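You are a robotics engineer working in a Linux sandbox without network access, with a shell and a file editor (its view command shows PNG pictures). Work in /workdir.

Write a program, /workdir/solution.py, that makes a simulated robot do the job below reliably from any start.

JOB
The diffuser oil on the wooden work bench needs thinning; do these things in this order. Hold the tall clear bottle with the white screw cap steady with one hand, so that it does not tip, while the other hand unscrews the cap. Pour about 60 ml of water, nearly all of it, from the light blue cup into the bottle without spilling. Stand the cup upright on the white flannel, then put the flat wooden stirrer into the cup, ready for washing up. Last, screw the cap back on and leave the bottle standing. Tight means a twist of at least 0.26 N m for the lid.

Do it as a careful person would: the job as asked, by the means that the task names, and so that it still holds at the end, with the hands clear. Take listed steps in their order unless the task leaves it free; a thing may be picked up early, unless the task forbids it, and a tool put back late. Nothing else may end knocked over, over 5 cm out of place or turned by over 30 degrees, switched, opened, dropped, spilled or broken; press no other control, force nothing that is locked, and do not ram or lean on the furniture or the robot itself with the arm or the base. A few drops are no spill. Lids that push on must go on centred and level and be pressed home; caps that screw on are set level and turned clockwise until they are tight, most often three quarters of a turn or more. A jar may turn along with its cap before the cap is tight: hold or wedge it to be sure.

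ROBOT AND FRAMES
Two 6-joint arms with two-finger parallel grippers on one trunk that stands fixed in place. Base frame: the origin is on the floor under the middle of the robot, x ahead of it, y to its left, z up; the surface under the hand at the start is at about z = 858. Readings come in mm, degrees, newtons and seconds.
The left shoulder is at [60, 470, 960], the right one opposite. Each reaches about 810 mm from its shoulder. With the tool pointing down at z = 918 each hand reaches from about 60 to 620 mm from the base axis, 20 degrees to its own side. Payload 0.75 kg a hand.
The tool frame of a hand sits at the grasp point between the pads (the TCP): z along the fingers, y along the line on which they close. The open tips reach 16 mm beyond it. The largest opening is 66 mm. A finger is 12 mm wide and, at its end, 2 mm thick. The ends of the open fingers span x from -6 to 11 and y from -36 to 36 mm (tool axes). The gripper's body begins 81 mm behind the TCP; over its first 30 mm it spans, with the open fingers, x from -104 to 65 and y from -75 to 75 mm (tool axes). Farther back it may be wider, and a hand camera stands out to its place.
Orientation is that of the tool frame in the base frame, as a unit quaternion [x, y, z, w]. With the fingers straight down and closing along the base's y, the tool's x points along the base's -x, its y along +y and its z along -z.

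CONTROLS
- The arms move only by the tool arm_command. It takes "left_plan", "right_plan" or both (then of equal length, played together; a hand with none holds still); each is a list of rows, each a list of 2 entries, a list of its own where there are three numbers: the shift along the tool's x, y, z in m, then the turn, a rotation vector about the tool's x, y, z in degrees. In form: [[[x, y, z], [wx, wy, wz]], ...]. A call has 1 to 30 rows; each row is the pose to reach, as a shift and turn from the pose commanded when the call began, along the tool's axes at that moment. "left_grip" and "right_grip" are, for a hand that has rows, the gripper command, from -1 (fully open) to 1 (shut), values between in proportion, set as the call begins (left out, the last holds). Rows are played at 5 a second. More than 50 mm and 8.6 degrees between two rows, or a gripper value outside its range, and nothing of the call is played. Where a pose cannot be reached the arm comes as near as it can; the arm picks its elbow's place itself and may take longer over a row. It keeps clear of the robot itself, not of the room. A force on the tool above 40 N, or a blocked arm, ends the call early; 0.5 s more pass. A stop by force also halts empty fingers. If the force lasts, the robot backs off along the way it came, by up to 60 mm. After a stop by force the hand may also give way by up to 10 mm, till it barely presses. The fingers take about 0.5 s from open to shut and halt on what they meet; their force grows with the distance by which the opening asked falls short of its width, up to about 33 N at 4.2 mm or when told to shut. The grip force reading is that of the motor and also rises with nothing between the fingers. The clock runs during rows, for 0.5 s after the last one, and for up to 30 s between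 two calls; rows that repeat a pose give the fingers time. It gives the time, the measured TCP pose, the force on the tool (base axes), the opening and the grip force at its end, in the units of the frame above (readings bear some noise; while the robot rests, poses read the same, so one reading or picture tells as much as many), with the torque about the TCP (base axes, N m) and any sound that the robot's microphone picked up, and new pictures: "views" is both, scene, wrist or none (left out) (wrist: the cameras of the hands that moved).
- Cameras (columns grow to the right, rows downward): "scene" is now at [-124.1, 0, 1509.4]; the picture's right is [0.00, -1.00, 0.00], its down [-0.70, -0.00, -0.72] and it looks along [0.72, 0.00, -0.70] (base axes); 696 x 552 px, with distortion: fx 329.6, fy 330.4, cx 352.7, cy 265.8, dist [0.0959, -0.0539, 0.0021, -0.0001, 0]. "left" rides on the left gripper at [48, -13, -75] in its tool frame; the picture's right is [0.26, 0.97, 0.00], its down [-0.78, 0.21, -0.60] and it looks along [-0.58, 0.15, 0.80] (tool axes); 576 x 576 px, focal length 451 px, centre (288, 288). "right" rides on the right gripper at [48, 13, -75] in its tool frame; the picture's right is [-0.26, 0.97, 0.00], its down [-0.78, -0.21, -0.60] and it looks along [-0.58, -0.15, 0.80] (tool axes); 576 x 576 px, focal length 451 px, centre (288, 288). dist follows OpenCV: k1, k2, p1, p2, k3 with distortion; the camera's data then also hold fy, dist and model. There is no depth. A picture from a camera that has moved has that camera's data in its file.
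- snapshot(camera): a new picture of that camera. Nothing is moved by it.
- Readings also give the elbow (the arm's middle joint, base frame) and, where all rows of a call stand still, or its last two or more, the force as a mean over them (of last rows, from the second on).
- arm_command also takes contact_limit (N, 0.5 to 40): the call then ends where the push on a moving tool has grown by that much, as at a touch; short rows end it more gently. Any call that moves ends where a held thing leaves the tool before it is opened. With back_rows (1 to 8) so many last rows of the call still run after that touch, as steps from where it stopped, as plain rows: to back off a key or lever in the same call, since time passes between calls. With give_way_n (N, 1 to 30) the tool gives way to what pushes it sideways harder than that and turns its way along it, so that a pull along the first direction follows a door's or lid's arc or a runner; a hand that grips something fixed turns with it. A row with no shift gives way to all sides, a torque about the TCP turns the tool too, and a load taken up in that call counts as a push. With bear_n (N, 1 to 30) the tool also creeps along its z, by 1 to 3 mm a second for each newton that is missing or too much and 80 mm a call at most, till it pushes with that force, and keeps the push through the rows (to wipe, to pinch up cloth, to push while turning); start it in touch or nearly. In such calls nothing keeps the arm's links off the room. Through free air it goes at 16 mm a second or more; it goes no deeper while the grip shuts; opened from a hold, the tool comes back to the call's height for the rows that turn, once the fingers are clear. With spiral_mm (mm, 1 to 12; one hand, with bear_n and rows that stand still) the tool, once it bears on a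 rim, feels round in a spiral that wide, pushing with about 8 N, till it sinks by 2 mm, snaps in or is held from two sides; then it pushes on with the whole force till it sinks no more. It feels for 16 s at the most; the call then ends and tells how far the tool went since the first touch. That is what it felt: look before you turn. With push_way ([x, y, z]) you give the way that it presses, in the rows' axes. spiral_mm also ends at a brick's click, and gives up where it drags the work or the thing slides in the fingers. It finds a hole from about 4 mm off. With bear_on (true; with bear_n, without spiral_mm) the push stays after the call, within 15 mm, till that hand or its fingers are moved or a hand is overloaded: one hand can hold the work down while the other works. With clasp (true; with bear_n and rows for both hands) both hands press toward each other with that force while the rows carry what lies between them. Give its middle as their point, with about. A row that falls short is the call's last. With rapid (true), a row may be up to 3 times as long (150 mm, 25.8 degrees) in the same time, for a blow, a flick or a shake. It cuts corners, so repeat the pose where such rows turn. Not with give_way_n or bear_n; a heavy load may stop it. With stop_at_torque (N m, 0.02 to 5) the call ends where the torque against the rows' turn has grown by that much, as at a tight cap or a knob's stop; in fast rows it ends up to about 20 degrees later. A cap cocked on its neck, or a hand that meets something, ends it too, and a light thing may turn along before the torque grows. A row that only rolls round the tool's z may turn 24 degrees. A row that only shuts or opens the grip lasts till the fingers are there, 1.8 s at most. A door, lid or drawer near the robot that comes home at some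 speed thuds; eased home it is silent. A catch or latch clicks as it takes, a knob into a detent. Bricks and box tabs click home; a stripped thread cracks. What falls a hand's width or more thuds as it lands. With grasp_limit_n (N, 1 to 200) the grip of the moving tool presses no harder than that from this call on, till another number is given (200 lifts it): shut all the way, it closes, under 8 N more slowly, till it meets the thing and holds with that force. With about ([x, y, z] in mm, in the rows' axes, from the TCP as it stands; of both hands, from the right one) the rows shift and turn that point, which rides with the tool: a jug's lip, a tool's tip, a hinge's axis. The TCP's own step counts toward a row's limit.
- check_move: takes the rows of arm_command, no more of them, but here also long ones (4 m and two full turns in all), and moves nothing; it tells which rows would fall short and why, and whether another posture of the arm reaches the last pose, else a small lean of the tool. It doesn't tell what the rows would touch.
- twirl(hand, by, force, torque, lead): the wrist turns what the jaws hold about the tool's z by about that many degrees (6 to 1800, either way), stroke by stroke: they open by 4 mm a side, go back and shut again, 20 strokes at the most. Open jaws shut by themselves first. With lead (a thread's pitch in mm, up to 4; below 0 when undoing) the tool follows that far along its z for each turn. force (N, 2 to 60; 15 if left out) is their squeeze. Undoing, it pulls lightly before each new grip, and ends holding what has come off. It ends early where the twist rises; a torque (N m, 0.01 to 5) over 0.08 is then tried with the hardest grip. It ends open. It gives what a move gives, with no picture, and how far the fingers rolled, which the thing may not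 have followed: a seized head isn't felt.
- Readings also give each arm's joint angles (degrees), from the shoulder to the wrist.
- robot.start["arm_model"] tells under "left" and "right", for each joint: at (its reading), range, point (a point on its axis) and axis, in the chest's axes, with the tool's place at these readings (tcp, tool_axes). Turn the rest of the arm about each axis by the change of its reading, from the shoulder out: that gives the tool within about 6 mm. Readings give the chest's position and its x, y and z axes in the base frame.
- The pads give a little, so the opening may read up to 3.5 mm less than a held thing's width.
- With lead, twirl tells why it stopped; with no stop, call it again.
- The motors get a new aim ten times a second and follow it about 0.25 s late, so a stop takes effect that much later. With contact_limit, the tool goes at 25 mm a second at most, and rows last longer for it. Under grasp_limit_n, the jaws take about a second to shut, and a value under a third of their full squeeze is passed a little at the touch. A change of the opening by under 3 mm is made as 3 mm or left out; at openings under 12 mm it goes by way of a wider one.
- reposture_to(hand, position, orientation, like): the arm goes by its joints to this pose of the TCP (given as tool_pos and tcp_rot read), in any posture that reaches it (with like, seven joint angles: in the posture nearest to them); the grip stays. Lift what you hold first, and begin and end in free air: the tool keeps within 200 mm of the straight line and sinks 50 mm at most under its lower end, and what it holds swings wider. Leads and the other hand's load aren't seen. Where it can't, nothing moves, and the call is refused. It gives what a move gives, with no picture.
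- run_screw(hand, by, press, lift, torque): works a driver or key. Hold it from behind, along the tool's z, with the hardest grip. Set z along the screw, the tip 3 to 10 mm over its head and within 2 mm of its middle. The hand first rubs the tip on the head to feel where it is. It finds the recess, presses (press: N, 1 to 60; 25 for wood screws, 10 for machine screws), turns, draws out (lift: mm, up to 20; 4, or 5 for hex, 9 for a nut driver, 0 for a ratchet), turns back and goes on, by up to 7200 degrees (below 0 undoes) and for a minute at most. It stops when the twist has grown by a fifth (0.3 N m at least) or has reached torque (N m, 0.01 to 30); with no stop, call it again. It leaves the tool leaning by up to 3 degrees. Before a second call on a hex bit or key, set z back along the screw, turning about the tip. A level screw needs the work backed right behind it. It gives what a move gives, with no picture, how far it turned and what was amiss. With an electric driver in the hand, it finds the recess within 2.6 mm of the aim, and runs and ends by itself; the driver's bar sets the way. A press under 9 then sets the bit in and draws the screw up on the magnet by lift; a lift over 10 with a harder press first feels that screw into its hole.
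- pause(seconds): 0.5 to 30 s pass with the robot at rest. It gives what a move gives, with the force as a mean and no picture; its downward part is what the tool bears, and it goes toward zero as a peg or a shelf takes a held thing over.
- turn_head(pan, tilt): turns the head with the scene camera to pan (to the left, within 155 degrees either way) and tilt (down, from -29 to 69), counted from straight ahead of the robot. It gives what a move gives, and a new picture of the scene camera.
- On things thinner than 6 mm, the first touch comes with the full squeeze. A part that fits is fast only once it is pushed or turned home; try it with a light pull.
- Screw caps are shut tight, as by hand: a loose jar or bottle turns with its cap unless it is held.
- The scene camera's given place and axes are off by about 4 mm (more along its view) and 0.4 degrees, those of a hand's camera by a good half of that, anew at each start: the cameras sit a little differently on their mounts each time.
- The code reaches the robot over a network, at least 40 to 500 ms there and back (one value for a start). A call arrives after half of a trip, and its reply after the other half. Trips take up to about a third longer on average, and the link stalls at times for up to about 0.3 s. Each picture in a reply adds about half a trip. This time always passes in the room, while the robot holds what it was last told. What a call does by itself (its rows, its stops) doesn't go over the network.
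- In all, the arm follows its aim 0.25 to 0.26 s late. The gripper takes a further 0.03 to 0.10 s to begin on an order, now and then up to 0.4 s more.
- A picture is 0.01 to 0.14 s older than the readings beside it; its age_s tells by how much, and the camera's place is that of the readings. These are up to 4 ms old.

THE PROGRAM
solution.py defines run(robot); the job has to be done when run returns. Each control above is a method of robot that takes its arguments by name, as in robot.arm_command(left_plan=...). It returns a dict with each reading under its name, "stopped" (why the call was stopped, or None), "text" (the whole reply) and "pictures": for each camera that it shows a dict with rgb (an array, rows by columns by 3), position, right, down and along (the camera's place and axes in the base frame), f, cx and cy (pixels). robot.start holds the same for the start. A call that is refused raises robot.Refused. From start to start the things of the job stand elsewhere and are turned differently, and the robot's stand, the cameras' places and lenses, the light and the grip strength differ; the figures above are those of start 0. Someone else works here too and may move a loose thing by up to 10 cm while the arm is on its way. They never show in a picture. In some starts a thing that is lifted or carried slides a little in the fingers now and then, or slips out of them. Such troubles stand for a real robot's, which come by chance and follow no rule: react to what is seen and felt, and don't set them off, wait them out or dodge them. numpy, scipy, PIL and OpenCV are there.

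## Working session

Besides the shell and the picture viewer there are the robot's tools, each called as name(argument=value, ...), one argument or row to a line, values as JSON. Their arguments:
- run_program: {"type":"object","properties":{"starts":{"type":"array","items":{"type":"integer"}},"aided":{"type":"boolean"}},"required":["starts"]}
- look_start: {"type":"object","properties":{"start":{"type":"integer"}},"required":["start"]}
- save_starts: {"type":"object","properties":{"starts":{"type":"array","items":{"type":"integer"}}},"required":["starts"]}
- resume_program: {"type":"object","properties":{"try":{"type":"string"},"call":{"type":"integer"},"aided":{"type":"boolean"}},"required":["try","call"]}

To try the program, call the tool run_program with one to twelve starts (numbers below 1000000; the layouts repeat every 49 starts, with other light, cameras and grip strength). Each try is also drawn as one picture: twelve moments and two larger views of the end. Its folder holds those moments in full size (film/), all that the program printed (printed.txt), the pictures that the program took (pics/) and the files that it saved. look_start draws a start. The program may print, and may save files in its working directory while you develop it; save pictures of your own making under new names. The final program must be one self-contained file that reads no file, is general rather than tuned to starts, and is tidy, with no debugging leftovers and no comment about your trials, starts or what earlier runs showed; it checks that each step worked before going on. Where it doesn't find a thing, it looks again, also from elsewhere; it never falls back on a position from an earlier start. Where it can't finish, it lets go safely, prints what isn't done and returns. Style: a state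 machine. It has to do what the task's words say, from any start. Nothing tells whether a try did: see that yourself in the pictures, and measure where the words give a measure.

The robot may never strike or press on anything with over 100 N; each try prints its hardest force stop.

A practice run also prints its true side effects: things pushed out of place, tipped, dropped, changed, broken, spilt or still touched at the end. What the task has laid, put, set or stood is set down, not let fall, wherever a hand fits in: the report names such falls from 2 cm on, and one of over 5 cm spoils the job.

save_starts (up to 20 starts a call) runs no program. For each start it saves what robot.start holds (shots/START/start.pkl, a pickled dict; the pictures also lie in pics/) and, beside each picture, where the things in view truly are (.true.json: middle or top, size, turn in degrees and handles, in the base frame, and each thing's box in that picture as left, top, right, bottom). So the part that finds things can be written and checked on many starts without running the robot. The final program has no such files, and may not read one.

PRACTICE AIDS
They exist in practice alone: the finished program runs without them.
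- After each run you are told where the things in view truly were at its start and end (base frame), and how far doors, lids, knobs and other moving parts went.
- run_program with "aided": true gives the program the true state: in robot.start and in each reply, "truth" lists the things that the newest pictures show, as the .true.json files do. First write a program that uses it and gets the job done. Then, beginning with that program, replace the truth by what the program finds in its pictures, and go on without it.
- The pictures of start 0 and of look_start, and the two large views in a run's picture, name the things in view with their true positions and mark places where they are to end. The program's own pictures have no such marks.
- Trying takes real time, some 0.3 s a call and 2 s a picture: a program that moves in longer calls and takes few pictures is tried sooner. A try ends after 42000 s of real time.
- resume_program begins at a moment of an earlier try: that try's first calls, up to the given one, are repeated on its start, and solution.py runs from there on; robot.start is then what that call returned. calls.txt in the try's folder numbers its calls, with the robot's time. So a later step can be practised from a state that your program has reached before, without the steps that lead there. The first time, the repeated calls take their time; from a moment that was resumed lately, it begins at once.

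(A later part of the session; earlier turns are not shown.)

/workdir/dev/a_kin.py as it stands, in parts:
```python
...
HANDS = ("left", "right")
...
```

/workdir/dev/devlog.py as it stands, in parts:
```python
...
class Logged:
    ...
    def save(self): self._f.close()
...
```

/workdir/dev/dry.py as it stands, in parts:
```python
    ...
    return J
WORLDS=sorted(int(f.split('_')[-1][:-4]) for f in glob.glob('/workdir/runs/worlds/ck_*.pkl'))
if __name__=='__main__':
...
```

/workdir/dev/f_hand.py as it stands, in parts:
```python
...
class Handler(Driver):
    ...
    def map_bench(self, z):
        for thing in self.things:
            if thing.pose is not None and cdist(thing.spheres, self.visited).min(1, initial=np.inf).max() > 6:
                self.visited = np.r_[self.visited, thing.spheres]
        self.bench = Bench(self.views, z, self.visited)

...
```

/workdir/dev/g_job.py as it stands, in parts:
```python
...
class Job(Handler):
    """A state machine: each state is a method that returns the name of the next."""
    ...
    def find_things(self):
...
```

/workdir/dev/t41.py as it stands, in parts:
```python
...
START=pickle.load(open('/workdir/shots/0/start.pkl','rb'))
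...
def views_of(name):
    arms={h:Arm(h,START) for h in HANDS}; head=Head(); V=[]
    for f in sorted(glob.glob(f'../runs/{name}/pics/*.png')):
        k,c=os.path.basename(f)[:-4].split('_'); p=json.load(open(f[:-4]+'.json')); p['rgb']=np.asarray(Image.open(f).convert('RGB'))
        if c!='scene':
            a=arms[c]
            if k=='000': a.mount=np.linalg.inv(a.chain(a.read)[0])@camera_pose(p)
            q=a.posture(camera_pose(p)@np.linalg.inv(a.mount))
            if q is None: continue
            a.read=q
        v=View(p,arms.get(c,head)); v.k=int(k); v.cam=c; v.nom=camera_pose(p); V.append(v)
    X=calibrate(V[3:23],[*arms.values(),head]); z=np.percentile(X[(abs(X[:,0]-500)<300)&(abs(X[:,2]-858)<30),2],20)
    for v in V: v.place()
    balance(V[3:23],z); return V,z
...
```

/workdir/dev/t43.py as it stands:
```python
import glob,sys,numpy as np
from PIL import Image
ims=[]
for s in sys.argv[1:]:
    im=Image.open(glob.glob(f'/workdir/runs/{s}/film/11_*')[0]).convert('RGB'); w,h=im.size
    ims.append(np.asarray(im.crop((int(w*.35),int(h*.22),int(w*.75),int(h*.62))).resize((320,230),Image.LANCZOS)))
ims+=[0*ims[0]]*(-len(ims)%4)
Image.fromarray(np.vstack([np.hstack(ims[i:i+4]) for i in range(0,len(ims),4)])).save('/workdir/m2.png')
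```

View /workdir/m.png

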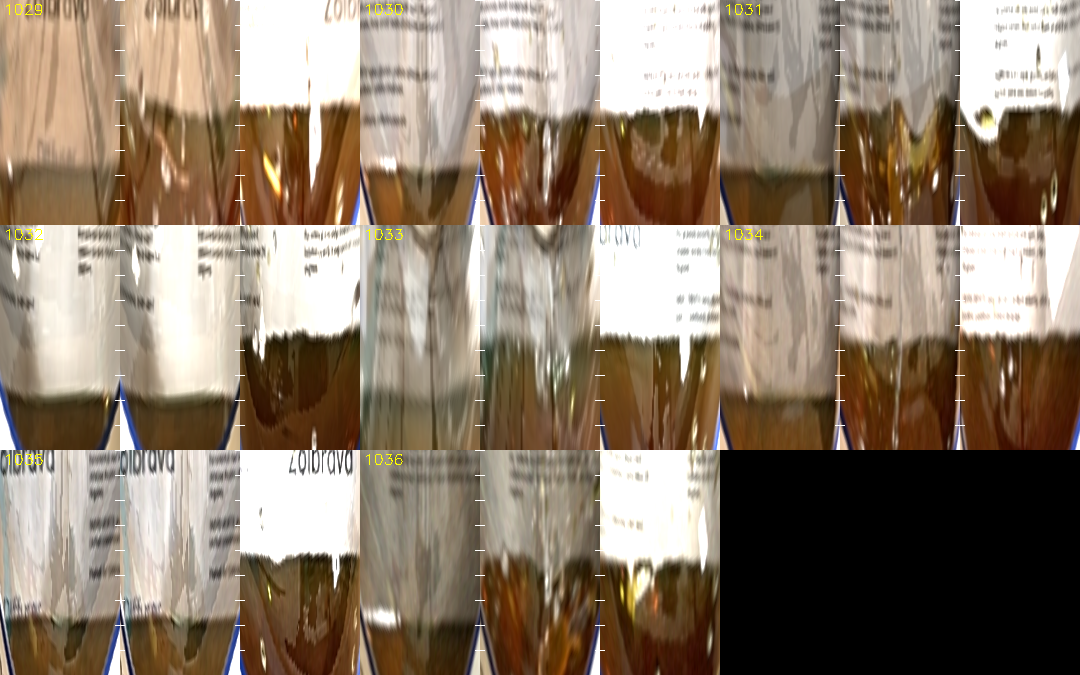

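View /workdir/m2.png

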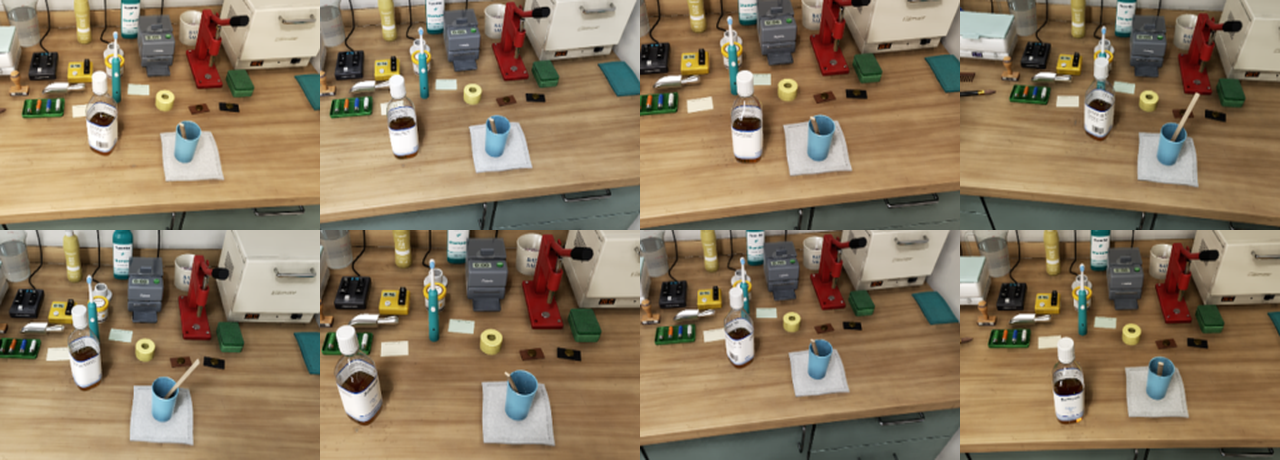

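run_program(
  starts=[1037,1039,1040,1042,1045,1047,1048,1066],
)

```text
start 1037: the program ran to its end; ended at 552 s after 255 calls; force stops 0; side effects: none; picture: runs/046_start1037/film.png
truly, at the start (base frame, mm): diffuser oil bottle middle [444.0, -65.0, 969.0], turned -108.0 degrees; soaking beaker middle [442.0, 326.0, 905.0], turned 34.0 degrees; face flannel middle [414.0, -224.0, 866.0], its own corners [[330.0, -146.0, 866.0], [337.0, -303.0, 866.0], [494.0, -300.0, 866.0], [487.0, -143.0, 866.0]], 100% lying open; wooden stirrer middle [334.0, 219.0, 866.0], turned -113.0 degrees; spare brush head middle [542.0, 546.0, 870.0], turned -96.0 degrees; make-up brush middle [556.0, 422.0, 870.0], turned -74.0 degrees; stud press lever middle [659.0, -335.0, 1090.0], turned to -0.0 degrees (shut 0.0, open 32.0); leather tab middle [597.0, -379.0, 867.0], turned -98.0 degrees; lid middle [444.0, -65.0, 1064.0], turned -108.0 degrees; wide-tooth comb middle [623.0, 525.0, 866.0], turned -80.0 degrees; rechargeable battery middle [581.0, 275.0, 874.0], turned -86.0 degrees; flower brooch middle [562.0, 693.0, 872.0], turned -86.0 degrees
truly, at the end (base frame, mm): diffuser oil bottle middle [443.0, -71.0, 969.0], turned -104.0 degrees; soaking beaker middle [412.0, -227.0, 910.0], turned -71.0 degrees; face flannel middle [414.0, -224.0, 866.0], its own corners [[330.0, -146.0, 866.0], [337.0, -303.0, 866.0], [494.0, -300.0, 866.0], [487.0, -143.0, 866.0]], 100% lying open; wooden stirrer middle [395.0, -209.0, 951.0], turned -47.0 degrees; stud press lever middle [659.0, -335.0, 1090.0], turned to -0.0 degrees (shut 0.0, open 32.0); spare brush head middle [542.0, 546.0, 870.0], turned -96.0 degrees; make-up brush middle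 [556.0, 422.0, 870.0], turned -74.0 degrees
truly, parts that move: stud press lever turns from 0 (shut) to 32 (open) degrees: -0 at the start, -0 to -0 on the way, -0 at the end; stud press ram slides from 0 (shut) to 37 (open) mm: 0 at the start, 0 to 0 on the way, 0 at the end; hot towel cabinet door turns from 0 (shut) to 88 (open) degrees: 0 at the start, 0 to 0 on the way, 0 at the end; electric toothbrush power button slides from 0 (shut) to 3 (open) mm: -0 at the start, -0 to -0 on the way, -0 at the end; battery tester test button slides from 0 (shut) to 3 (open) mm: -0 at the start, -0 to -0 on the way, -0 at the end; label printer print button slides from 0 (shut) to 3 (open) mm: -0 at the start, -0 to -0 on the way, -0 at the end; right bench unit top drawer slides from 0 (shut) to 504 (open) mm: 0 at the start, 0 to 0 on the way, 0 at the end; ultraviolet steriliser start button slides from 0 (shut) to 3 (open) mm: -0 at the start, -0 to -0 on the way, -0 at the end

start 1039: the program ran to its end; ended at 581 s after 269 calls; force stops 0; side effects: none; picture: runs/046_start1039/film.png
truly, at the start (base frame, mm): diffuser oil bottle middle [499.0, 13.0, 967.0], turned 16.0 degrees; soaking beaker middle [395.0, 357.0, 903.0], turned -69.0 degrees; face flannel middle [446.0, -180.0, 864.0], its own corners [[360.0, -104.0, 864.0], [370.0, -261.0, 864.0], [527.0, -254.0, 864.0], [517.0, -97.0, 864.0]], 100% lying open; wooden stirrer middle [420.0, 178.0, 864.0], turned 167.0 degrees; make-up brush middle [572.0, 469.0, 868.0], turned -73.0 degrees; spare brush head middle [555.0, 594.0, 868.0], turned -95.0 degrees; stud press lever middle [693.0, -285.0, 1088.0], turned to -0.0 degrees (shut 0.0, open 32.0); rechargeable battery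 middle [601.0, 323.0, 872.0], turned -85.0 degrees
truly, at the end (base frame, mm): diffuser oil bottle middle [495.0, 11.0, 967.0], turned 3.0 degrees; soaking beaker middle [427.0, -165.0, 908.0], turned -147.0 degrees; face flannel middle [446.0, -180.0, 864.0], its own corners [[360.0, -104.0, 864.0], [370.0, -261.0, 864.0], [527.0, -254.0, 864.0], [517.0, -97.0, 864.0]], 100% lying open; wooden stirrer middle [404.0, -154.0, 949.0], turned -27.0 degrees; make-up brush middle [572.0, 469.0, 868.0], turned -73.0 degrees; spare brush head middle [555.0, 594.0, 868.0], turned -95.0 degrees
truly, parts that move: stud press lever turns from 0 (shut) to 32 (open) degrees: -0 at the start, -0 to -0 on the way, -0 at the end; stud press ram slides from 0 (shut) to 37 (open) mm: 0 at the start, 0 to 0 on the way, 0 at the end; hot towel cabinet door turns from 0 (shut) to 88 (open) degrees: 0 at the start, 0 to 0 on the way, 0 at the end; electric toothbrush power button slides from 0 (shut) to 3 (open) mm: -0 at the start, -0 to -0 on the way, -0 at the end; battery tester test button slides from 0 (shut) to 3 (open) mm: -0 at the start, -0 to -0 on the way, -0 at the end; label printer print button slides from 0 (shut) to 3 (open) mm: -0 at the start, -0 to -0 on the way, -0 at the end; battery charger switch slides from 0 (shut) to 14 (open) mm: 0 at the start, 0 to 0 on the way, 0 at the end; ultraviolet steriliser start button slides from 0 (shut) to 3 (open) mm: -0 at the start, -0 to -0 on the way, -0 at the end

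start 1040: the program ran to its end; ended at 711 s after 292 calls; force stops 0; side effects: none; picture: runs/046_start1040/film.png
truly, at the start (base frame, mm): diffuser oil bottle middle [463.0, 89.0, 960.0], turned 171.0 degrees; soaking beaker middle [366.0, 349.0, 896.0], turned 46.0 degrees; face flannel middle [369.0, -242.0, 856.0], its own corners [[294.0, -157.0, 856.0], [284.0, -314.0, 856.0], [441.0, -326.0, 856.0], [450.0, -169.0, 856.0]], 100% lying open; wooden stirrer middle [311.0, 145.0, 856.0], turned 155.0 degrees; stud press lever middle [601.0, -377.0, 1081.0], turned to -0.0 degrees (shut 0.0, open 32.0); leather tab middle [536.0, -415.0, 858.0], turned -104.0 degrees; spare brush head middle [574.0, 511.0, 861.0], turned -102.0 degrees; make-up brush middle [575.0, 386.0, 860.0], turned -80.0 degrees; leather tab middle [539.0, -315.0, 858.0], turned -84.0 degrees; stud press ram middle [667.0, -379.0, 970.0], slid to 0.0 (shut 0.0, open 37.0); lid middle [463.0, 89.0, 1055.0], turned 171.0 degrees; sponge middle [624.0, -478.0, 870.0]
truly, at the end (base frame, mm): diffuser oil bottle middle [461.0, 88.0, 960.0], turned 153.0 degrees; soaking beaker middle [367.0, -245.0, 901.0], turned -78.0 degrees; face flannel middle [369.0, -242.0, 856.0], its own corners [[294.0, -157.0, 856.0], [284.0, -314.0, 856.0], [441.0, -326.0, 856.0], [450.0, -169.0, 856.0]], 100% lying open; wooden stirrer middle [350.0, -226.0, 942.0], turned -47.0 degrees; stud press lever middle [601.0, -377.0, 1081.0], turned to -0.0 degrees (shut 0.0, open 32.0); leather tab middle [536.0, -415.0, 858.0], turned -104.0 degrees; lid middle [461.0, 88.0, 1055.0], turned 124.0 degrees; spare brush head middle [574.0, 511.0, 861.0], turned -102.0 degrees
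truly, parts that move: stud press lever turns from 0 (shut) to 32 (open) degrees: -0 at the start, -0 to -0 on the way, -0 at the end; stud press ram slides from 0 (shut) to 37 (open) mm: 0 at the start, 0 to 0 on the way, 0 at the end; hot towel cabinet door turns from 0 (shut) to 88 (open) degrees: 0 at the start, 0 to 0 on the way, 0 at the end; electric toothbrush power button slides from 0 (shut) to 3 (open) mm: -0 at the start, -0 to -0 on the way, -0 at the end; label printer print button slides from 0 (shut) to 3 (open) mm: -0 at the start, -0 to -0 on the way, -0 at the end; battery tester test button slides from 0 (shut) to 3 (open) mm: -0 at the start, -0 to -0 on the way, -0 at the end; battery charger switch slides from 0 (shut) to 14 (open) mm: 0 at the start, 0 to 0 on the way, 0 at the end

start 1042: the program ran to its end; ended at 611 s after 244 calls; force stops 0; side effects: none; picture: runs/046_start1042/film.png
truly, at the start (base frame, mm): diffuser oil bottle middle [442.0, -58.0, 976.0], turned -90.0 degrees; soaking beaker middle [445.0, 125.0, 912.0], turned -8.0 degrees; face flannel middle [342.0, -425.0, 872.0], its own corners [[265.0, -340.0, 872.0], [258.0, -497.0, 872.0], [415.0, -507.0, 872.0], [422.0, -350.0, 872.0]], 100% lying open; wooden stirrer middle [266.0, 11.0, 872.0], turned 144.0 degrees; stud press lever middle [577.0, -556.0, 1097.0], turned to -0.0 degrees (shut 0.0, open 32.0); leather tab middle [513.0, -495.0, 874.0], turned -83.0 degrees; signet ring middle [545.0, 529.0, 879.0], turned -71.0 degrees; leather tab middle [512.0, -595.0, 874.0], turned -103.0 degrees; label roll middle [545.0, -385.0, 884.0], turned -91.0 degrees; flower brooch middle [566.0, 477.0, 879.0], turned -91.0 degrees; stud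 press ram middle [642.0, -556.0, 986.0], slid to 0.0 (shut 0.0, open 37.0); spare brush head middle [534.0, 332.0, 876.0], turned -101.0 degrees; trinket dish middle [567.0, 535.0, 877.0], turned -91.0 degrees; tap aerator middle [587.0, 524.0, 881.0], turned -91.0 degrees; silver bangle middle [568.0, 587.0, 879.0], turned -91.0 degrees; electric toothbrush middle [577.0, -226.0, 977.0], turned -91.0 degrees
truly, at the end (base frame, mm): diffuser oil bottle middle [443.0, -63.0, 976.0], turned -108.0 degrees; soaking beaker middle [345.0, -422.0, 917.0], turned -118.0 degrees; face flannel middle [342.0, -425.0, 872.0], its own corners [[265.0, -340.0, 872.0], [258.0, -497.0, 872.0], [415.0, -507.0, 872.0], [422.0, -350.0, 872.0]], 100% lying open; wooden stirrer middle [356.0, -445.0, 957.0], turned 116.0 degrees; stud press lever middle [577.0, -556.0, 1097.0], turned to -0.0 degrees (shut 0.0, open 32.0); leather tab middle [513.0, -495.0, 874.0], turned -83.0 degrees; signet ring middle [545.0, 529.0, 879.0], turned -71.0 degrees; label roll middle [545.0, -385.0, 884.0], turned -91.0 degrees; leather tab middle [512.0, -595.0, 874.0], turned -103.0 degrees; stud press ram middle [642.0, -556.0, 986.0], slid to 0.0 (shut 0.0, open 37.0); flower brooch middle [566.0, 477.0, 879.0], turned -91.0 degrees; spare brush head middle [534.0, 332.0, 876.0], turned -101.0 degrees; trinket dish middle [567.0, 535.0, 877.0], turned -91.0 degrees; electric toothbrush power button middle [562.0, -225.0, 969.0], slid to -0.0 (shut 0.0, open 3.0)
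truly, parts that move: stud press lever turns from 0 (shut) to 32 (open) degrees: -0 at the start, -0 to -0 on the way, -0 at the end; stud press ram slides from 0 (shut) to 37 (open) mm: 0 at the start, 0 to 0 on the way, 0 at the end; electric toothbrush power button slides from 0 (shut) to 3 (open) mm: -0 at the start, -0 to -0 on the way, -0 at the end; label printer print button slides from 0 (shut) to 3 (open) mm: -0 at the start, -0 to -0 on the way, -0 at the end; label printer roll cover turns from 0 (shut) to 100 (open) degrees: -0 at the start, -0 to -0 on the way, -0 at the end; ultrasonic cleaner start button slides from 0 (shut) to 3 (open) mm: -0 at the start, -0 to -0 on the way, -0 at the end; ultraviolet steriliser lid turns from 0 (shut) to 100 (open) degrees: -0 at the start, -0 to -0 on the way, -0 at the end; ultraviolet steriliser start button slides from 0 (shut) to 3 (open) mm: -0 at the start, -0 to -0 on the way, -0 at the end

start 1045: the program ran to its end; ended at 714 s after 318 calls; force stops 0; side effects: none; picture: runs/046_start1045/film.png
truly, at the start (base frame, mm): diffuser oil bottle middle [571.0, 167.0, 969.0], turned 78.0 degrees; soaking beaker middle [582.0, 341.0, 906.0], turned -118.0 degrees; face flannel middle [557.0, -138.0, 866.0], its own corners [[472.0, -61.0, 866.0], [481.0, -218.0, 866.0], [638.0, -212.0, 866.0], [629.0, -55.0, 866.0]], 100% lying open; wooden stirrer middle [457.0, 354.0, 866.0], turned -118.0 degrees; lid middle [571.0, 167.0, 1064.0], turned 78.0 degrees
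truly, at the end (base frame, mm): diffuser oil bottle middle [434.0, 119.0, 969.0], turned 50.0 degrees; soaking beaker middle [554.0, -141.0, 911.0], turned -145.0 degrees; face flannel middle [557.0, -138.0, 866.0], its own corners [[472.0, -61.0, 866.0], [481.0, -218.0, 866.0], [638.0, -212.0, 866.0], [629.0, -55.0, 866.0]], 100% lying open; wooden stirrer middle [531.0, -128.0, 951.0], turned -30.0 degrees; lid middle [434.0, 119.0, 1064.0], turned 36.0 degrees
truly, parts that move: stud press lever turns from 0 (shut) to 32 (open) degrees: -0 at the start, -0 to -0 on the way, -0 at the end; electric toothbrush power button slides from 0 (shut) to 3 (open) mm: -0 at the start, -0 to -0 on the way, -0 at the end; battery tester test button slides from 0 (shut) to 3 (open) mm: -0 at the start, -0 to -0 on the way, -0 at the end; stud press ram slides from 0 (shut) to 37 (open) mm: 0 at the start, 0 to 0 on the way, 0 at the end; right bench unit top drawer slides from 0 (shut) to 504 (open) mm: 0 at the start, 0 to 0 on the way, 0 at the end; battery charger switch slides from 0 (shut) to 14 (open) mm: 0 at the start, 0 to 0 on the way, 0 at the end; hot towel cabinet door turns from 0 (shut) to 88 (open) degrees: 0 at the start, 0 to 0 on the way, 0 at the end; left bench unit top drawer slides from 0 (shut) to 504 (open) mm: 0 at the start, 0 to 0 on the way, 0 at the end
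Trouble in putting the stirrer into the cup: the stirrer is not in front of the fingers

start 1047: the program ran to its end; ended at 784 s after 388 calls; force stops 0; side effects: scent oil was pushed out of place; scent oil is still touched; picture: runs/046_start1047/film.png
truly, at the start (base frame, mm): diffuser oil bottle middle [458.0, 28.0, 972.0], turned -61.0 degrees; soaking beaker middle [579.0, 316.0, 908.0], turned -50.0 degrees; face flannel middle [537.0, -158.0, 868.0], its own corners [[449.0, -84.0, 868.0], [464.0, -241.0, 868.0], [620.0, -229.0, 868.0], [606.0, -73.0, 868.0]], 100% lying open; wooden stirrer middle [436.0, 326.0, 868.0], turned -65.0 degrees; make-up brush middle [646.0, 494.0, 872.0], turned -71.0 degrees
truly, at the end (base frame, mm): diffuser oil bottle middle [402.0, 411.0, 975.0], turned -28.0 degrees; soaking beaker middle [532.0, -160.0, 913.0], turned -135.0 degrees; face flannel middle [537.0, -158.0, 868.0], its own corners [[449.0, -84.0, 868.0], [464.0, -241.0, 868.0], [620.0, -229.0, 868.0], [606.0, -73.0, 868.0]], 100% lying open; wooden stirrer middle [366.0, 182.0, 868.0], turned -89.0 degrees; make-up brush middle [646.0, 494.0, 872.0], turned -71.0 degrees; spare brush head middle [626.0, 618.0, 872.0], turned -93.0 degrees; lid middle [559.0, 179.0, 880.0], turned -77.0 degrees; rechargeable battery middle [679.0, 349.0, 876.0], turned -83.0 degrees; rechargeable battery middle [683.0, 322.0, 876.0], turned -83.0 degrees; battery tray middle [685.0, 306.0, 871.0], turned -83.0 degrees; rechargeable battery middle [686.0, 290.0, 876.0], turned -83.0 degrees; rechargeable battery middle [690.0, 260.0, 876.0], turned -83.0 degrees; laundry stamp middle [753.0, 405.0, 904.0], turned -83.0 degrees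; wide-tooth comb middle [709.0, 601.0, 868.0], turned -77.0 degrees
truly, parts that move: stud press lever turns from 0 (shut) to 32 (open) degrees: -0 at the start, -0 to -0 on the way, -0 at the end; electric toothbrush power button slides from 0 (shut) to 3 (open) mm: -0 at the start, -0 to -0 on the way, -0 at the end; stud press ram slides from 0 (shut) to 37 (open) mm: 0 at the start, 0 to 0 on the way, 0 at the end; battery charger switch slides from 0 (shut) to 14 (open) mm: 0 at the start, 0 to 0 on the way, 0 at the end; ultraviolet steriliser start button slides from 0 (shut) to 3 (open) mm: -0 at the start, -0 to -0 on the way, -0 at the end; left bench unit top drawer slides from 0 (shut) to 504 (open) mm: 0 at the start, 0 to 0 on the way, 0 at the end; battery tester test button slides from 0 (shut) to 3 (open) mm: -0 at the start, -0 to -0 on the way, -0 at the end
Trouble in putting the stirrer into the cup: there is no place to put the stirrer down
Trouble in putting the stirrer into the cup: the left arm was stopped: stopped in row 11 (left hand): the held thing left the tool; the commanded pose is now the measured one
Trouble in putting the stirrer into the cup: there is no place to put the stirrer down
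Trouble in putting the stirrer into the cup: there is no place to put the stirrer down
Trouble in putting the stirrer into the cup: the left hand does not get down to the bench
Trouble in putting the stirrer into the cup: the left hand does not get down to the bench
Trouble in putting the stirrer into the cup: the left hand does not get down to the bench
Trouble in putting the stirrer into the cup: the left hand does not get down to the bench
Trouble in putting the stirrer into the cup: the left hand does not get down to the bench
Trouble in putting the stirrer into the cup: the left hand does not get down to the bench
Not done: putting the stirrer into the cup, setting the cap on the bottle, screwing the cap tight, standing the bottle where it was

start 1048: the program ran to its end; ended at 950 s after 413 calls; force stops 0; side effects: none; picture: runs/046_start1048/film.png
truly, at the start (base frame, mm): diffuser oil bottle middle [510.0, -386.0, 957.0], turned 93.0 degrees; soaking beaker middle [567.0, 33.0, 894.0], turned 68.0 degrees; face flannel middle [408.0, -536.0, 854.0], its own corners [[338.0, -445.0, 854.0], [318.0, -601.0, 854.0], [473.0, -625.0, 854.0], [494.0, -469.0, 854.0]], 100% lying open; wooden stirrer middle [466.0, -19.0, 854.0], turned -110.0 degrees; lid middle [510.0, -386.0, 1052.0], turned 93.0 degrees; stud press lever middle [630.0, -687.0, 1078.0], turned to -0.0 degrees (shut 0.0, open 32.0); label roll middle [613.0, -514.0, 866.0], turned -96.0 degrees; leather tab middle [572.0, -621.0, 855.0], turned -88.0 degrees; electric toothbrush middle [659.0, -358.0, 958.0], turned -96.0 degrees
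truly, at the end (base frame, mm): diffuser oil bottle middle [507.0, -388.0, 957.0], turned 52.0 degrees; soaking beaker middle [402.0, -527.0, 899.0], turned -2.0 degrees; face flannel middle [408.0, -536.0, 854.0], its own corners [[338.0, -445.0, 854.0], [318.0, -601.0, 854.0], [473.0, -625.0, 854.0], [494.0, -469.0, 854.0]], 100% lying open; wooden stirrer middle [401.0, -552.0, 939.0], turned 88.0 degrees; lid middle [507.0, -388.0, 1052.0], turned 69.0 degrees; stud press lever middle [630.0, -687.0, 1078.0], turned to -0.0 degrees (shut 0.0, open 32.0)
truly, parts that move: stud press lever turns from 0 (shut) to 32 (open) degrees: -0 at the start, -0 to -0 on the way, -0 at the end; electric toothbrush power button slides from 0 (shut) to 3 (open) mm: -0 at the start, -0 to -0 on the way, -0 at the end; stud press ram slides from 0 (shut) to 37 (open) mm: 0 at the start, 0 to 0 on the way, 0 at the end; ultrasonic cleaner start button slides from 0 (shut) to 3 (open) mm: -0 at the start, -0 to -0 on the way, -0 at the end; ultraviolet steriliser start button slides from 0 (shut) to 3 (open) mm: -0 at the start, -0 to -0 on the way, -0 at the end; battery charger switch slides from 0 (shut) to 14 (open) mm: 0 at the start, 0 to 0 on the way, 0 at the end; left bench unit top drawer slides from 0 (shut) to 504 (open) mm: 0 at the start, 0 to 0 on the way, 0 at the end; label printer print button slides from 0 (shut) to 3 (open) mm: -0 at the start, -0 to -0 on the way, -0 at the end
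Trouble in standing the cup on the flannel: the cup has slid in the fingers
Trouble in standing the cup on the flannel: the cup has slid in the fingers
Trouble in putting the stirrer into the cup: the fingers have missed the stirrer

start 1066: the program ran to its end; ended at 625 s after 285 calls; force stops 0; side effects: none; picture: runs/046_start1066/film.png
truly, at the start (base frame, mm): diffuser oil bottle middle [488.0, -35.0, 974.0], turned 65.0 degrees; soaking beaker middle [494.0, 93.0, 910.0], turned 96.0 degrees; face flannel middle [404.0, -364.0, 871.0], its own corners [[324.0, -283.0, 871.0], [323.0, -440.0, 871.0], [480.0, -443.0, 871.0], [481.0, -286.0, 871.0]], 100% lying open; wooden stirrer middle [311.0, 24.0, 871.0], turned 73.0 degrees; stud press lever middle [643.0, -486.0, 1095.0], turned to -0.0 degrees (shut 0.0, open 32.0); spare brush head middle [566.0, 400.0, 875.0], turned -99.0 degrees; leather tab middle [578.0, -427.0, 872.0], turned -81.0 degrees; leather tab middle [580.0, -527.0, 872.0], turned -101.0 degrees; signet ring middle [569.0, 597.0, 878.0], turned -69.0 degrees; flower brooch middle [592.0, 546.0, 877.0], turned -89.0 degrees; trinket dish middle [591.0, 603.0, 876.0], turned -89.0 degrees; tap aerator middle [611.0, 594.0, 880.0], turned -89.0 degrees; make-up brush middle [574.0, 275.0, 875.0], turned -77.0 degrees; label roll middle [605.0, -316.0, 883.0], turned -89.0 degrees; silver bangle middle [590.0, 655.0, 878.0], turned -89.0 degrees; stud press ram middle [709.0, -484.0, 985.0], slid to 0.0 (shut 0.0, open 37.0)
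truly, at the end (base frame, mm): diffuser oil bottle middle [491.0, -39.0, 974.0], turned 60.0 degrees; soaking beaker middle [403.0, -363.0, 915.0], turned 132.0 degrees; face flannel middle [404.0, -364.0, 871.0], its own corners [[324.0, -283.0, 871.0], [323.0, -440.0, 871.0], [480.0, -443.0, 871.0], [481.0, -286.0, 871.0]], 100% lying open; wooden stirrer middle [414.0, -385.0, 956.0], turned 118.0 degrees; stud press lever middle [643.0, -486.0, 1095.0], turned to -0.0 degrees (shut 0.0, open 32.0); spare brush head middle [566.0, 400.0, 875.0], turned -99.0 degrees; leather tab middle [578.0, -427.0, 872.0], turned -81.0 degrees
truly, parts that move: stud press lever turns from 0 (shut) to 32 (open) degrees: -0 at the start, -0 to -0 on the way, -0 at the end; stud press ram slides from 0 (shut) to 37 (open) mm: 0 at the start, 0 to 0 on the way, 0 at the end; label printer print button slides from 0 (shut) to 3 (open) mm: -0 at the start, -0 to -0 on the way, -0 at the end; hot towel cabinet door turns from 0 (shut) to 88 (open) degrees: 0 at the start, 0 to 0 on the way, 0 at the end; electric toothbrush power button slides from 0 (shut) to 3 (open) mm: -0 at the start, -0 to -0 on the way, -0 at the end; battery charger switch slides from 0 (shut) to 14 (open) mm: 0 at the start, 0 to 0 on the way, 0 at the end; ultraviolet steriliser start button slides from 0 (shut) to 3 (open) mm: -0 at the start, -0 to -0 on the way, -0 at the end; ultrasonic cleaner start button slides from 0 (shut) to 3 (open) mm: -0 at the start, -0 to -0 on the way, -0 at the end
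```

View /workdir/runs/046_start1047/film.png

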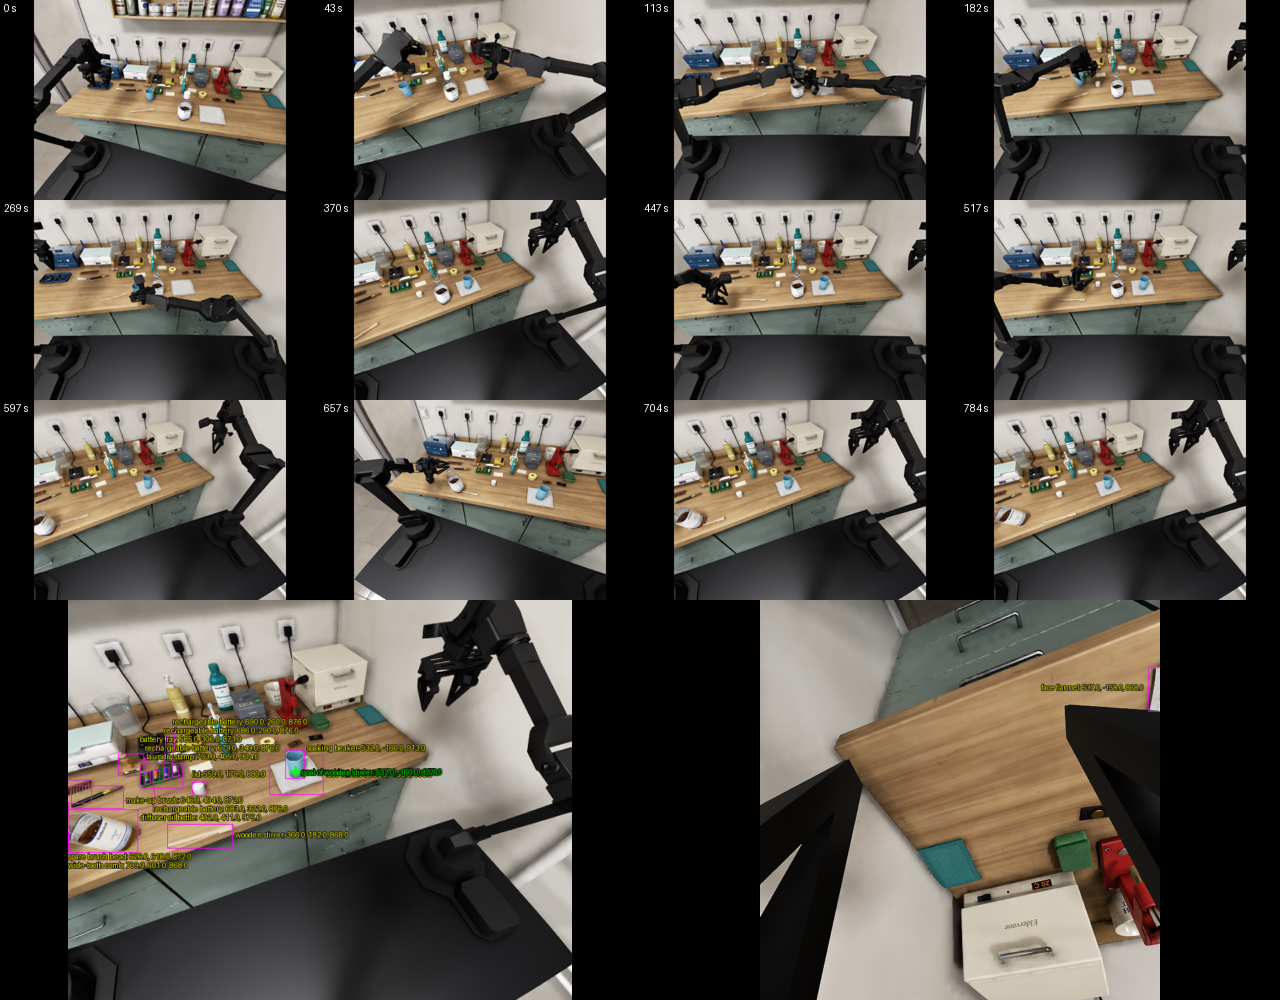

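```bash
cd /workdir/runs/046_start1047; ls pics | grep png | tail -n +50 | sed 's/.png//; s/_left/l/; s/_right/r/; s/_scene/s/' | tr '\n' ' '; echo; awk '$1>140{printf "%s", ($4=="arm_command"?".":" "$1 substr($4,1,1))}' calls.txt
```

```text
148s 149r 162r 164s 166l 167s 170l 172l 179l 192l 194l 197l 200r 202r 204r 206s 207s 209l 210s 213l 215l 222l 230r 232r 234r 236s 237s 239l 253l 254s 257l 259l 266l 274r 276r 278r 280s 281s 283l 297l 298s 300l 302l 306l 308l 320r 322r 324r 326s 327s 329l 341r 343r 345r 347s 348s 350l 361r 364r 367r 369s 370s 372l 383r 385r 388r 390s 391s 393l 404r 406r 409r 411s 412s 414l 422l 
.. 143s. 145s...... 152s.. 155r 156r... 160r 161r.. 164s. 166s. 168s.. 171s. 173s. 175s. 177t 178t. 180s 181t.. 184s. 186s...... 193s.. 196r 197r.. 200s. 202s. 204s. 206t 207t. 209s............ 222s 223t.. 226s. 228s...... 235s.. 238r 239r.. 242s. 244s. 246s. 248t 249t. 251s............ 264s 265t. 267s. 269s... 273s. 275s...... 282r 283r.. 286s. 288s. 290s. 292t 293t. 295s...... 302r 303r.. 306s. 308s. 310s. 312t 313t. 315s...... 322r 323r.. 326s. 328s.. 331s. 333t 334t. 336s...... 343r 344r.. 347s. 349s. 351s. 353t 354t. 356s...... 363r 364r.. 367s. 369s. 371s. 373t 374t. 376s....... 384s....
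```

```bash
cd /workdir/dev; cat > t44.py <<'EOF'
import sys,glob,numpy as np,cv2
from PIL import Image
size,cols=int(sys.argv[2]),int(sys.argv[3]); ims=[]
for k in sys.argv[4:]:
    f=glob.glob(f'../runs/{sys.argv[1]}/pics/{k}_*.png')[0]
    o=cv2.resize(np.asarray(Image.open(f).convert('RGB')),(size,size),interpolation=cv2.INTER_AREA); cv2.putText(o,f.split('/')[-1],(3,14),0,.5,(255,255,0),1); ims.append(o)
ims+=[0*ims[0]]*(-len(ims)%cols)
Image.fromarray(np.vstack([np.hstack(ims[i:i+cols]) for i in range(0,len(ims),cols)])).save('../m.png')
EOF
python t44.py 046_start1047 330 4 302 306 308 326 329 347 350 422
```

```text
(no output)
```

View /workdir/m.png

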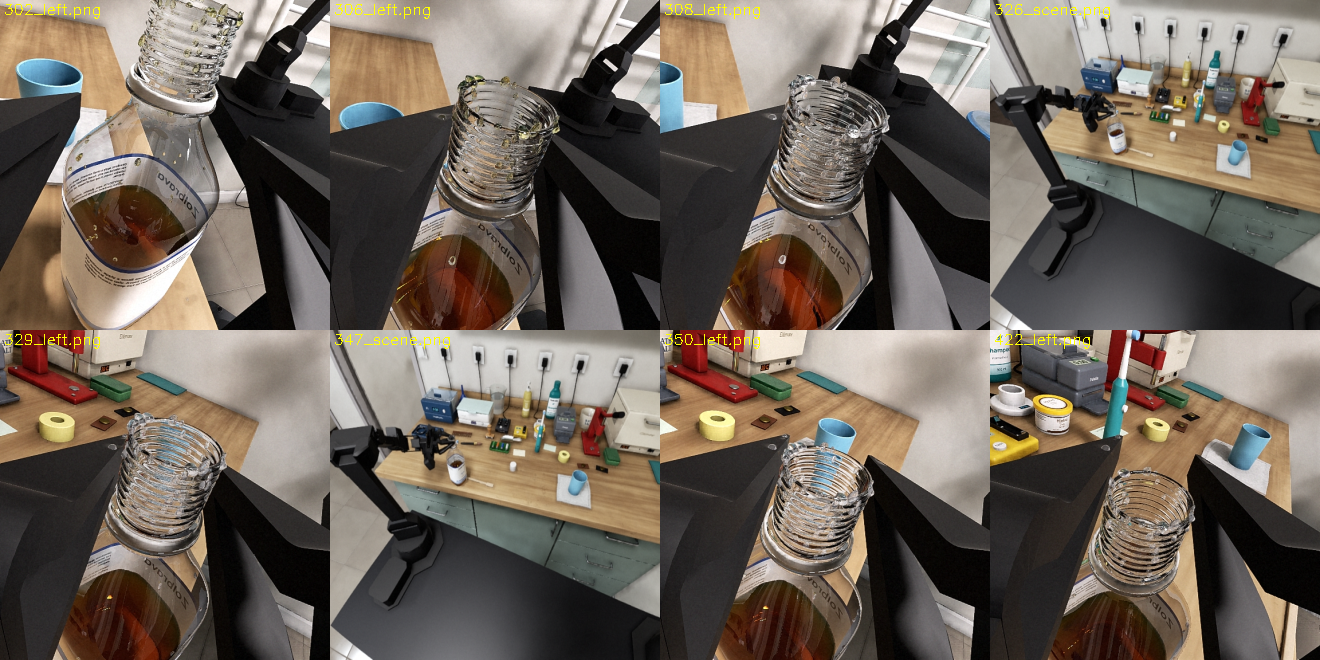

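```bash
cd /workdir/dev; cat mkworlds.py; grep -h "held bottle" ../runs/04*/say.txt ../runs/03[5-9]*/say.txt | sed 's/  */ /g' | cut -c1-80 | head -14; ls -la ../runs/worlds | head -4; ls ../runs/*/ck_unscrew.pkl | sed 's/.*runs\///; s/\/ck.*//; s/_start/:/' | tr '\n' ' '
```

```text
from lib import *
os.makedirs('/workdir/runs/worlds',exist_ok=True); os.chdir('/workdir/runs/worlds')
for name in sys.argv[1:]:
    arms,head,views,log,X=prep('/workdir/runs/'+name)
    class r: start=log[0][2]
    J=Job(r); J.robot=None; J.arms=arms; J.head=head; arms['left'].other=arms['right']; arms['right'].other=arms['left']; J.views=views[3:23]
    for v in J.views: del v.reply
    z=np.percentile(X[(np.abs(X[:,0]-500)<300)&(np.abs(X[:,2]-858)<30),2],20); J.map_bench(z); J.find_things(); o=name
    for t in J.things[:4]:
        T=tru(log,t.name); o+=' %s %s d%d'%(t.name[:3],(t.place-T['centre'])[:2].round().astype(int),J.bench.look_up(J.bench.depth,t.place[None])[0])
        if t is J.stirrer: o+=' y%d'%((np.degrees(np.arctan2(t.pose[1,0],t.pose[0,0]))-T['yaw']+90)%360-90)
    print(o,flush=True)
    for v in J.views: v.__dict__.pop('tints',0); v.__dict__.pop('black',0)
    checkpoint(None,(J,''),name.split('start')[1])
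 35 fit held bottle [-0.8 -0.5 -0.5 -0.3 0.6 0.1] 0.77
 37 fit held bottle [ 0.2 -0.5 -0.1 -0.2 -0.1 0.1] 0.84
 66 fit held bottle [-0.1 -0.3 2.6 0.1 -1.4 0.3] 0.46
 68 fit held bottle [ 2.9 0.1 -1.9 0.4 -0.7 0.3] 0.52
 320 fit held bottle [ 2.2 -0.1 -2.3 -0. -1.1 0.4] 0.73
 322 fit held bottle [-0.3 -0.1 -0.1 -0. 0.2 0.1] 0.54
 36 fit held bottle [-1.3 0.2 -6.1 -0.8 -0.9 -0.1] 0.70
 38 fit held bottle [-2.4 0.5 -0.1 0.8 2.4 -0.3] 0.65
 309 fit held bottle [ 2. -0.4 -5.4 -0.2 -0.1 -0.4] 0.56
 311 fit held bottle [-0. 0.1 0.4 0.1 -0. -0. ] 0.62
 35 check_hold held bottle [ 2.1 -0.7 -4.3 -0.4 -0.9 0.2] 0.70
 37 check_hold held bottle [-0.3 -0.4 0. -0.1 0. 0.1] 0.64
 35 check_hold held bottle [ 3. 0.2 -2.8 0. -0.7 0.1] 0.56
 37 check_hold held bottle [ 0.7 -0. -0.1 -0. -0.1 0. ] 0.64
total 579968
drwxr-xr-x   2 agent agent     4096 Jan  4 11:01 .
drwxr-xr-x 152 agent agent     4096 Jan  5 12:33 ..
-rw-r--r--   1 agent agent 32991909 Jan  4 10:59 ck_0.pkl
024:30 025:1 025:16 025:3 025:9 028:10 028:17 028:2 028:4 028:6 028:8 028:9 031:10 031:16 031:17 031:19 031:29 031:37 031:4 031:7 031:8 031:9 032:11 032:13 032:14 032:15 032:17 032:18 032:19 032:29 033:102 033:151 033:200 033:249 033:298 033:347 033:4 033:53 034:20 034:21 034:22 034:23 034:24 034:25 034:26 034:27 037:28 037:31 037:32 037:33 037:34 037:35 037:36 037:38 038:22 038:32 038:33 038:34 038:35 038:36 038:38 038:39 039:40 039:41 039:42 039:43 039:44 039:45 039:46 039:47 039:48 042:490 042:493 042:498 042:509 042:527 042:532 042:535 042:537 
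```

```bash
cd /workdir/dev; cat > mkworlds2.py <<'EOF'
from t41 import *
def g(name):
    n=int(name.split('start')[1])%49
    try:
        V,z=views_of(name)
        class r: start=START
        J=Job(r); J.robot=None; J.arms={h:next(v.carrier for v in V if v.cam==h) for h in HANDS}; J.head=V[3].carrier; J.latest=J.arms['left']
        J.arms['left'].other=J.arms['right']; J.arms['right'].other=J.arms['left']; J.views=V[3:23]; del V
        J.map_bench(z); J.find_things()
        for v in J.views: v.__dict__.pop('tints',0); v.__dict__.pop('black',0)
        import lib
        with open(f'/workdir/runs/worlds/ck_{n}.pkl','wb') as f: lib._P(f).dump((J,''))
    except Exception as e: print(name,repr(e))
have={int(f.split('_')[-1][:-4]) for f in glob.glob('/workdir/runs/worlds/ck_*.pkl')}; todo={}
for d in sorted(glob.glob('../runs/0[34]*_start*')):
    n=int(d.split('start')[1])%49
    if n not in have and len(glob.glob(d+'/pics/*.png'))>45 and d[8:11] not in('040','041'): todo[n]=d[8:]
with Pool(2,maxtasksperchild=1) as p: p.map(g,todo.values(),1)
EOF
time timeout 570 python mkworlds2.py; ls ../runs/worlds | wc -l
```

```text
49
real	4m46.954s
user	8m56.961s
sys	0m13.856s
```

```bash
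cd /workdir/dev; (timeout 560 python dry.py "[0]" "WORLDS[::2]" > /tmp/d0.txt 2>&1 & timeout 560 python dry.py "[0]" "WORLDS[1::2]" > /tmp/d1.txt 2>&1; wait); cat /tmp/d0.txt /tmp/d1.txt | wc -l; cat /tmp/d0.txt /tmp/d1.txt | grep -E "^[^o]|sti.*sti| d[0-9]" | cut -c1-170
```

```text
49
ok    0/0  13s sim331 l:bot r:bot l:cup l:sti l:cap r:bot d126
ok   10/0   4s sim347 r:bot l:cup l:sti l:sti r:cap l:bot 
ok   16/0  12s sim372 l:bot r:bot l:cup r:cup l:sti l:cap r:bot d137
trbl 18/0  18s sim423 r:bot l:cup r:cup l:sti [dip_stirrer: there is no place to put put_aside<fetch] [*] l:bot l:sti l:cap r:bot d105
ok   20/0   5s sim379 l:bot l:cup r:cup l:sti r:sti r:cap l:bot 
ok   32/0  16s sim358 l:bot r:bot l:cup l:sti l:cap r:bot l:bot d0
ok   38/0  18s sim425 l:bot l:bot l:cup r:cup l:sti r:sti r:cap l:bot l:bot d0
ok   11/0   5s sim358 r:bot l:cup r:cup l:sti l:sti l:cap r:bot 
ok   17/0   4s sim339 r:bot l:cup l:sti r:sti l:cap r:bot 
ok   19/0  15s sim427 r:bot l:bot l:cup r:cup l:sti r:sti r:cap l:bot r:bot d0
ok   21/0   5s sim355 r:bot l:cup r:cup l:sti r:sti l:cap r:bot 
ok   25/0  17s sim424 r:bot l:bot l:cup r:cup l:sti r:sti r:cap l:bot l:bot d0
ok   33/0  13s sim397 l:bot r:bot l:cup r:cup l:sti l:cap r:bot l:bot d0
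ok   37/0  19s sim401 l:bot l:bot r:cup r:sti r:cap l:bot l:bot d0
trbl 45/0  14s sim431 r:bot l:cup [stand_cup: there is no place to put put_aside<fetch] [*] l:bot l:cup r:cup l:sti l:cap r:bot d112
ok   47/0   6s sim343 r:bot l:cup l:sti l:sti l:cap r:bot 
```

```bash
cd /workdir; cat dev/[a-z]_*.py | diff - solution.py && echo same; wc -l solution.py dev/[a-z]_*.py; ls runs | tail -30; cat t41.py; cat t43.py
```

```text
same
  1883 solution.py
   219 dev/a_kin.py
   186 dev/b_cam.py
   360 dev/c_see.py
   170 dev/d_move.py
   193 dev/e_plan.py
   331 dev/f_hand.py
   424 dev/g_job.py
  3766 total
043_start1002
043_start1003
043_start1004
043_start1005
044_start1006
044_start1007
044_start1008
044_start1009
044_start1010
044_start1011
045_start1029
045_start1030
045_start1031
045_start1032
045_start1033
045_start1034
045_start1035
045_start1036
046_start1037
046_start1039
046_start1040
046_start1042
046_start1045
046_start1047
046_start1048
046_start1066
pre
sets
sets2
worldscat: t41.py: No such file or directory
cat: t43.py: No such file or directory
```

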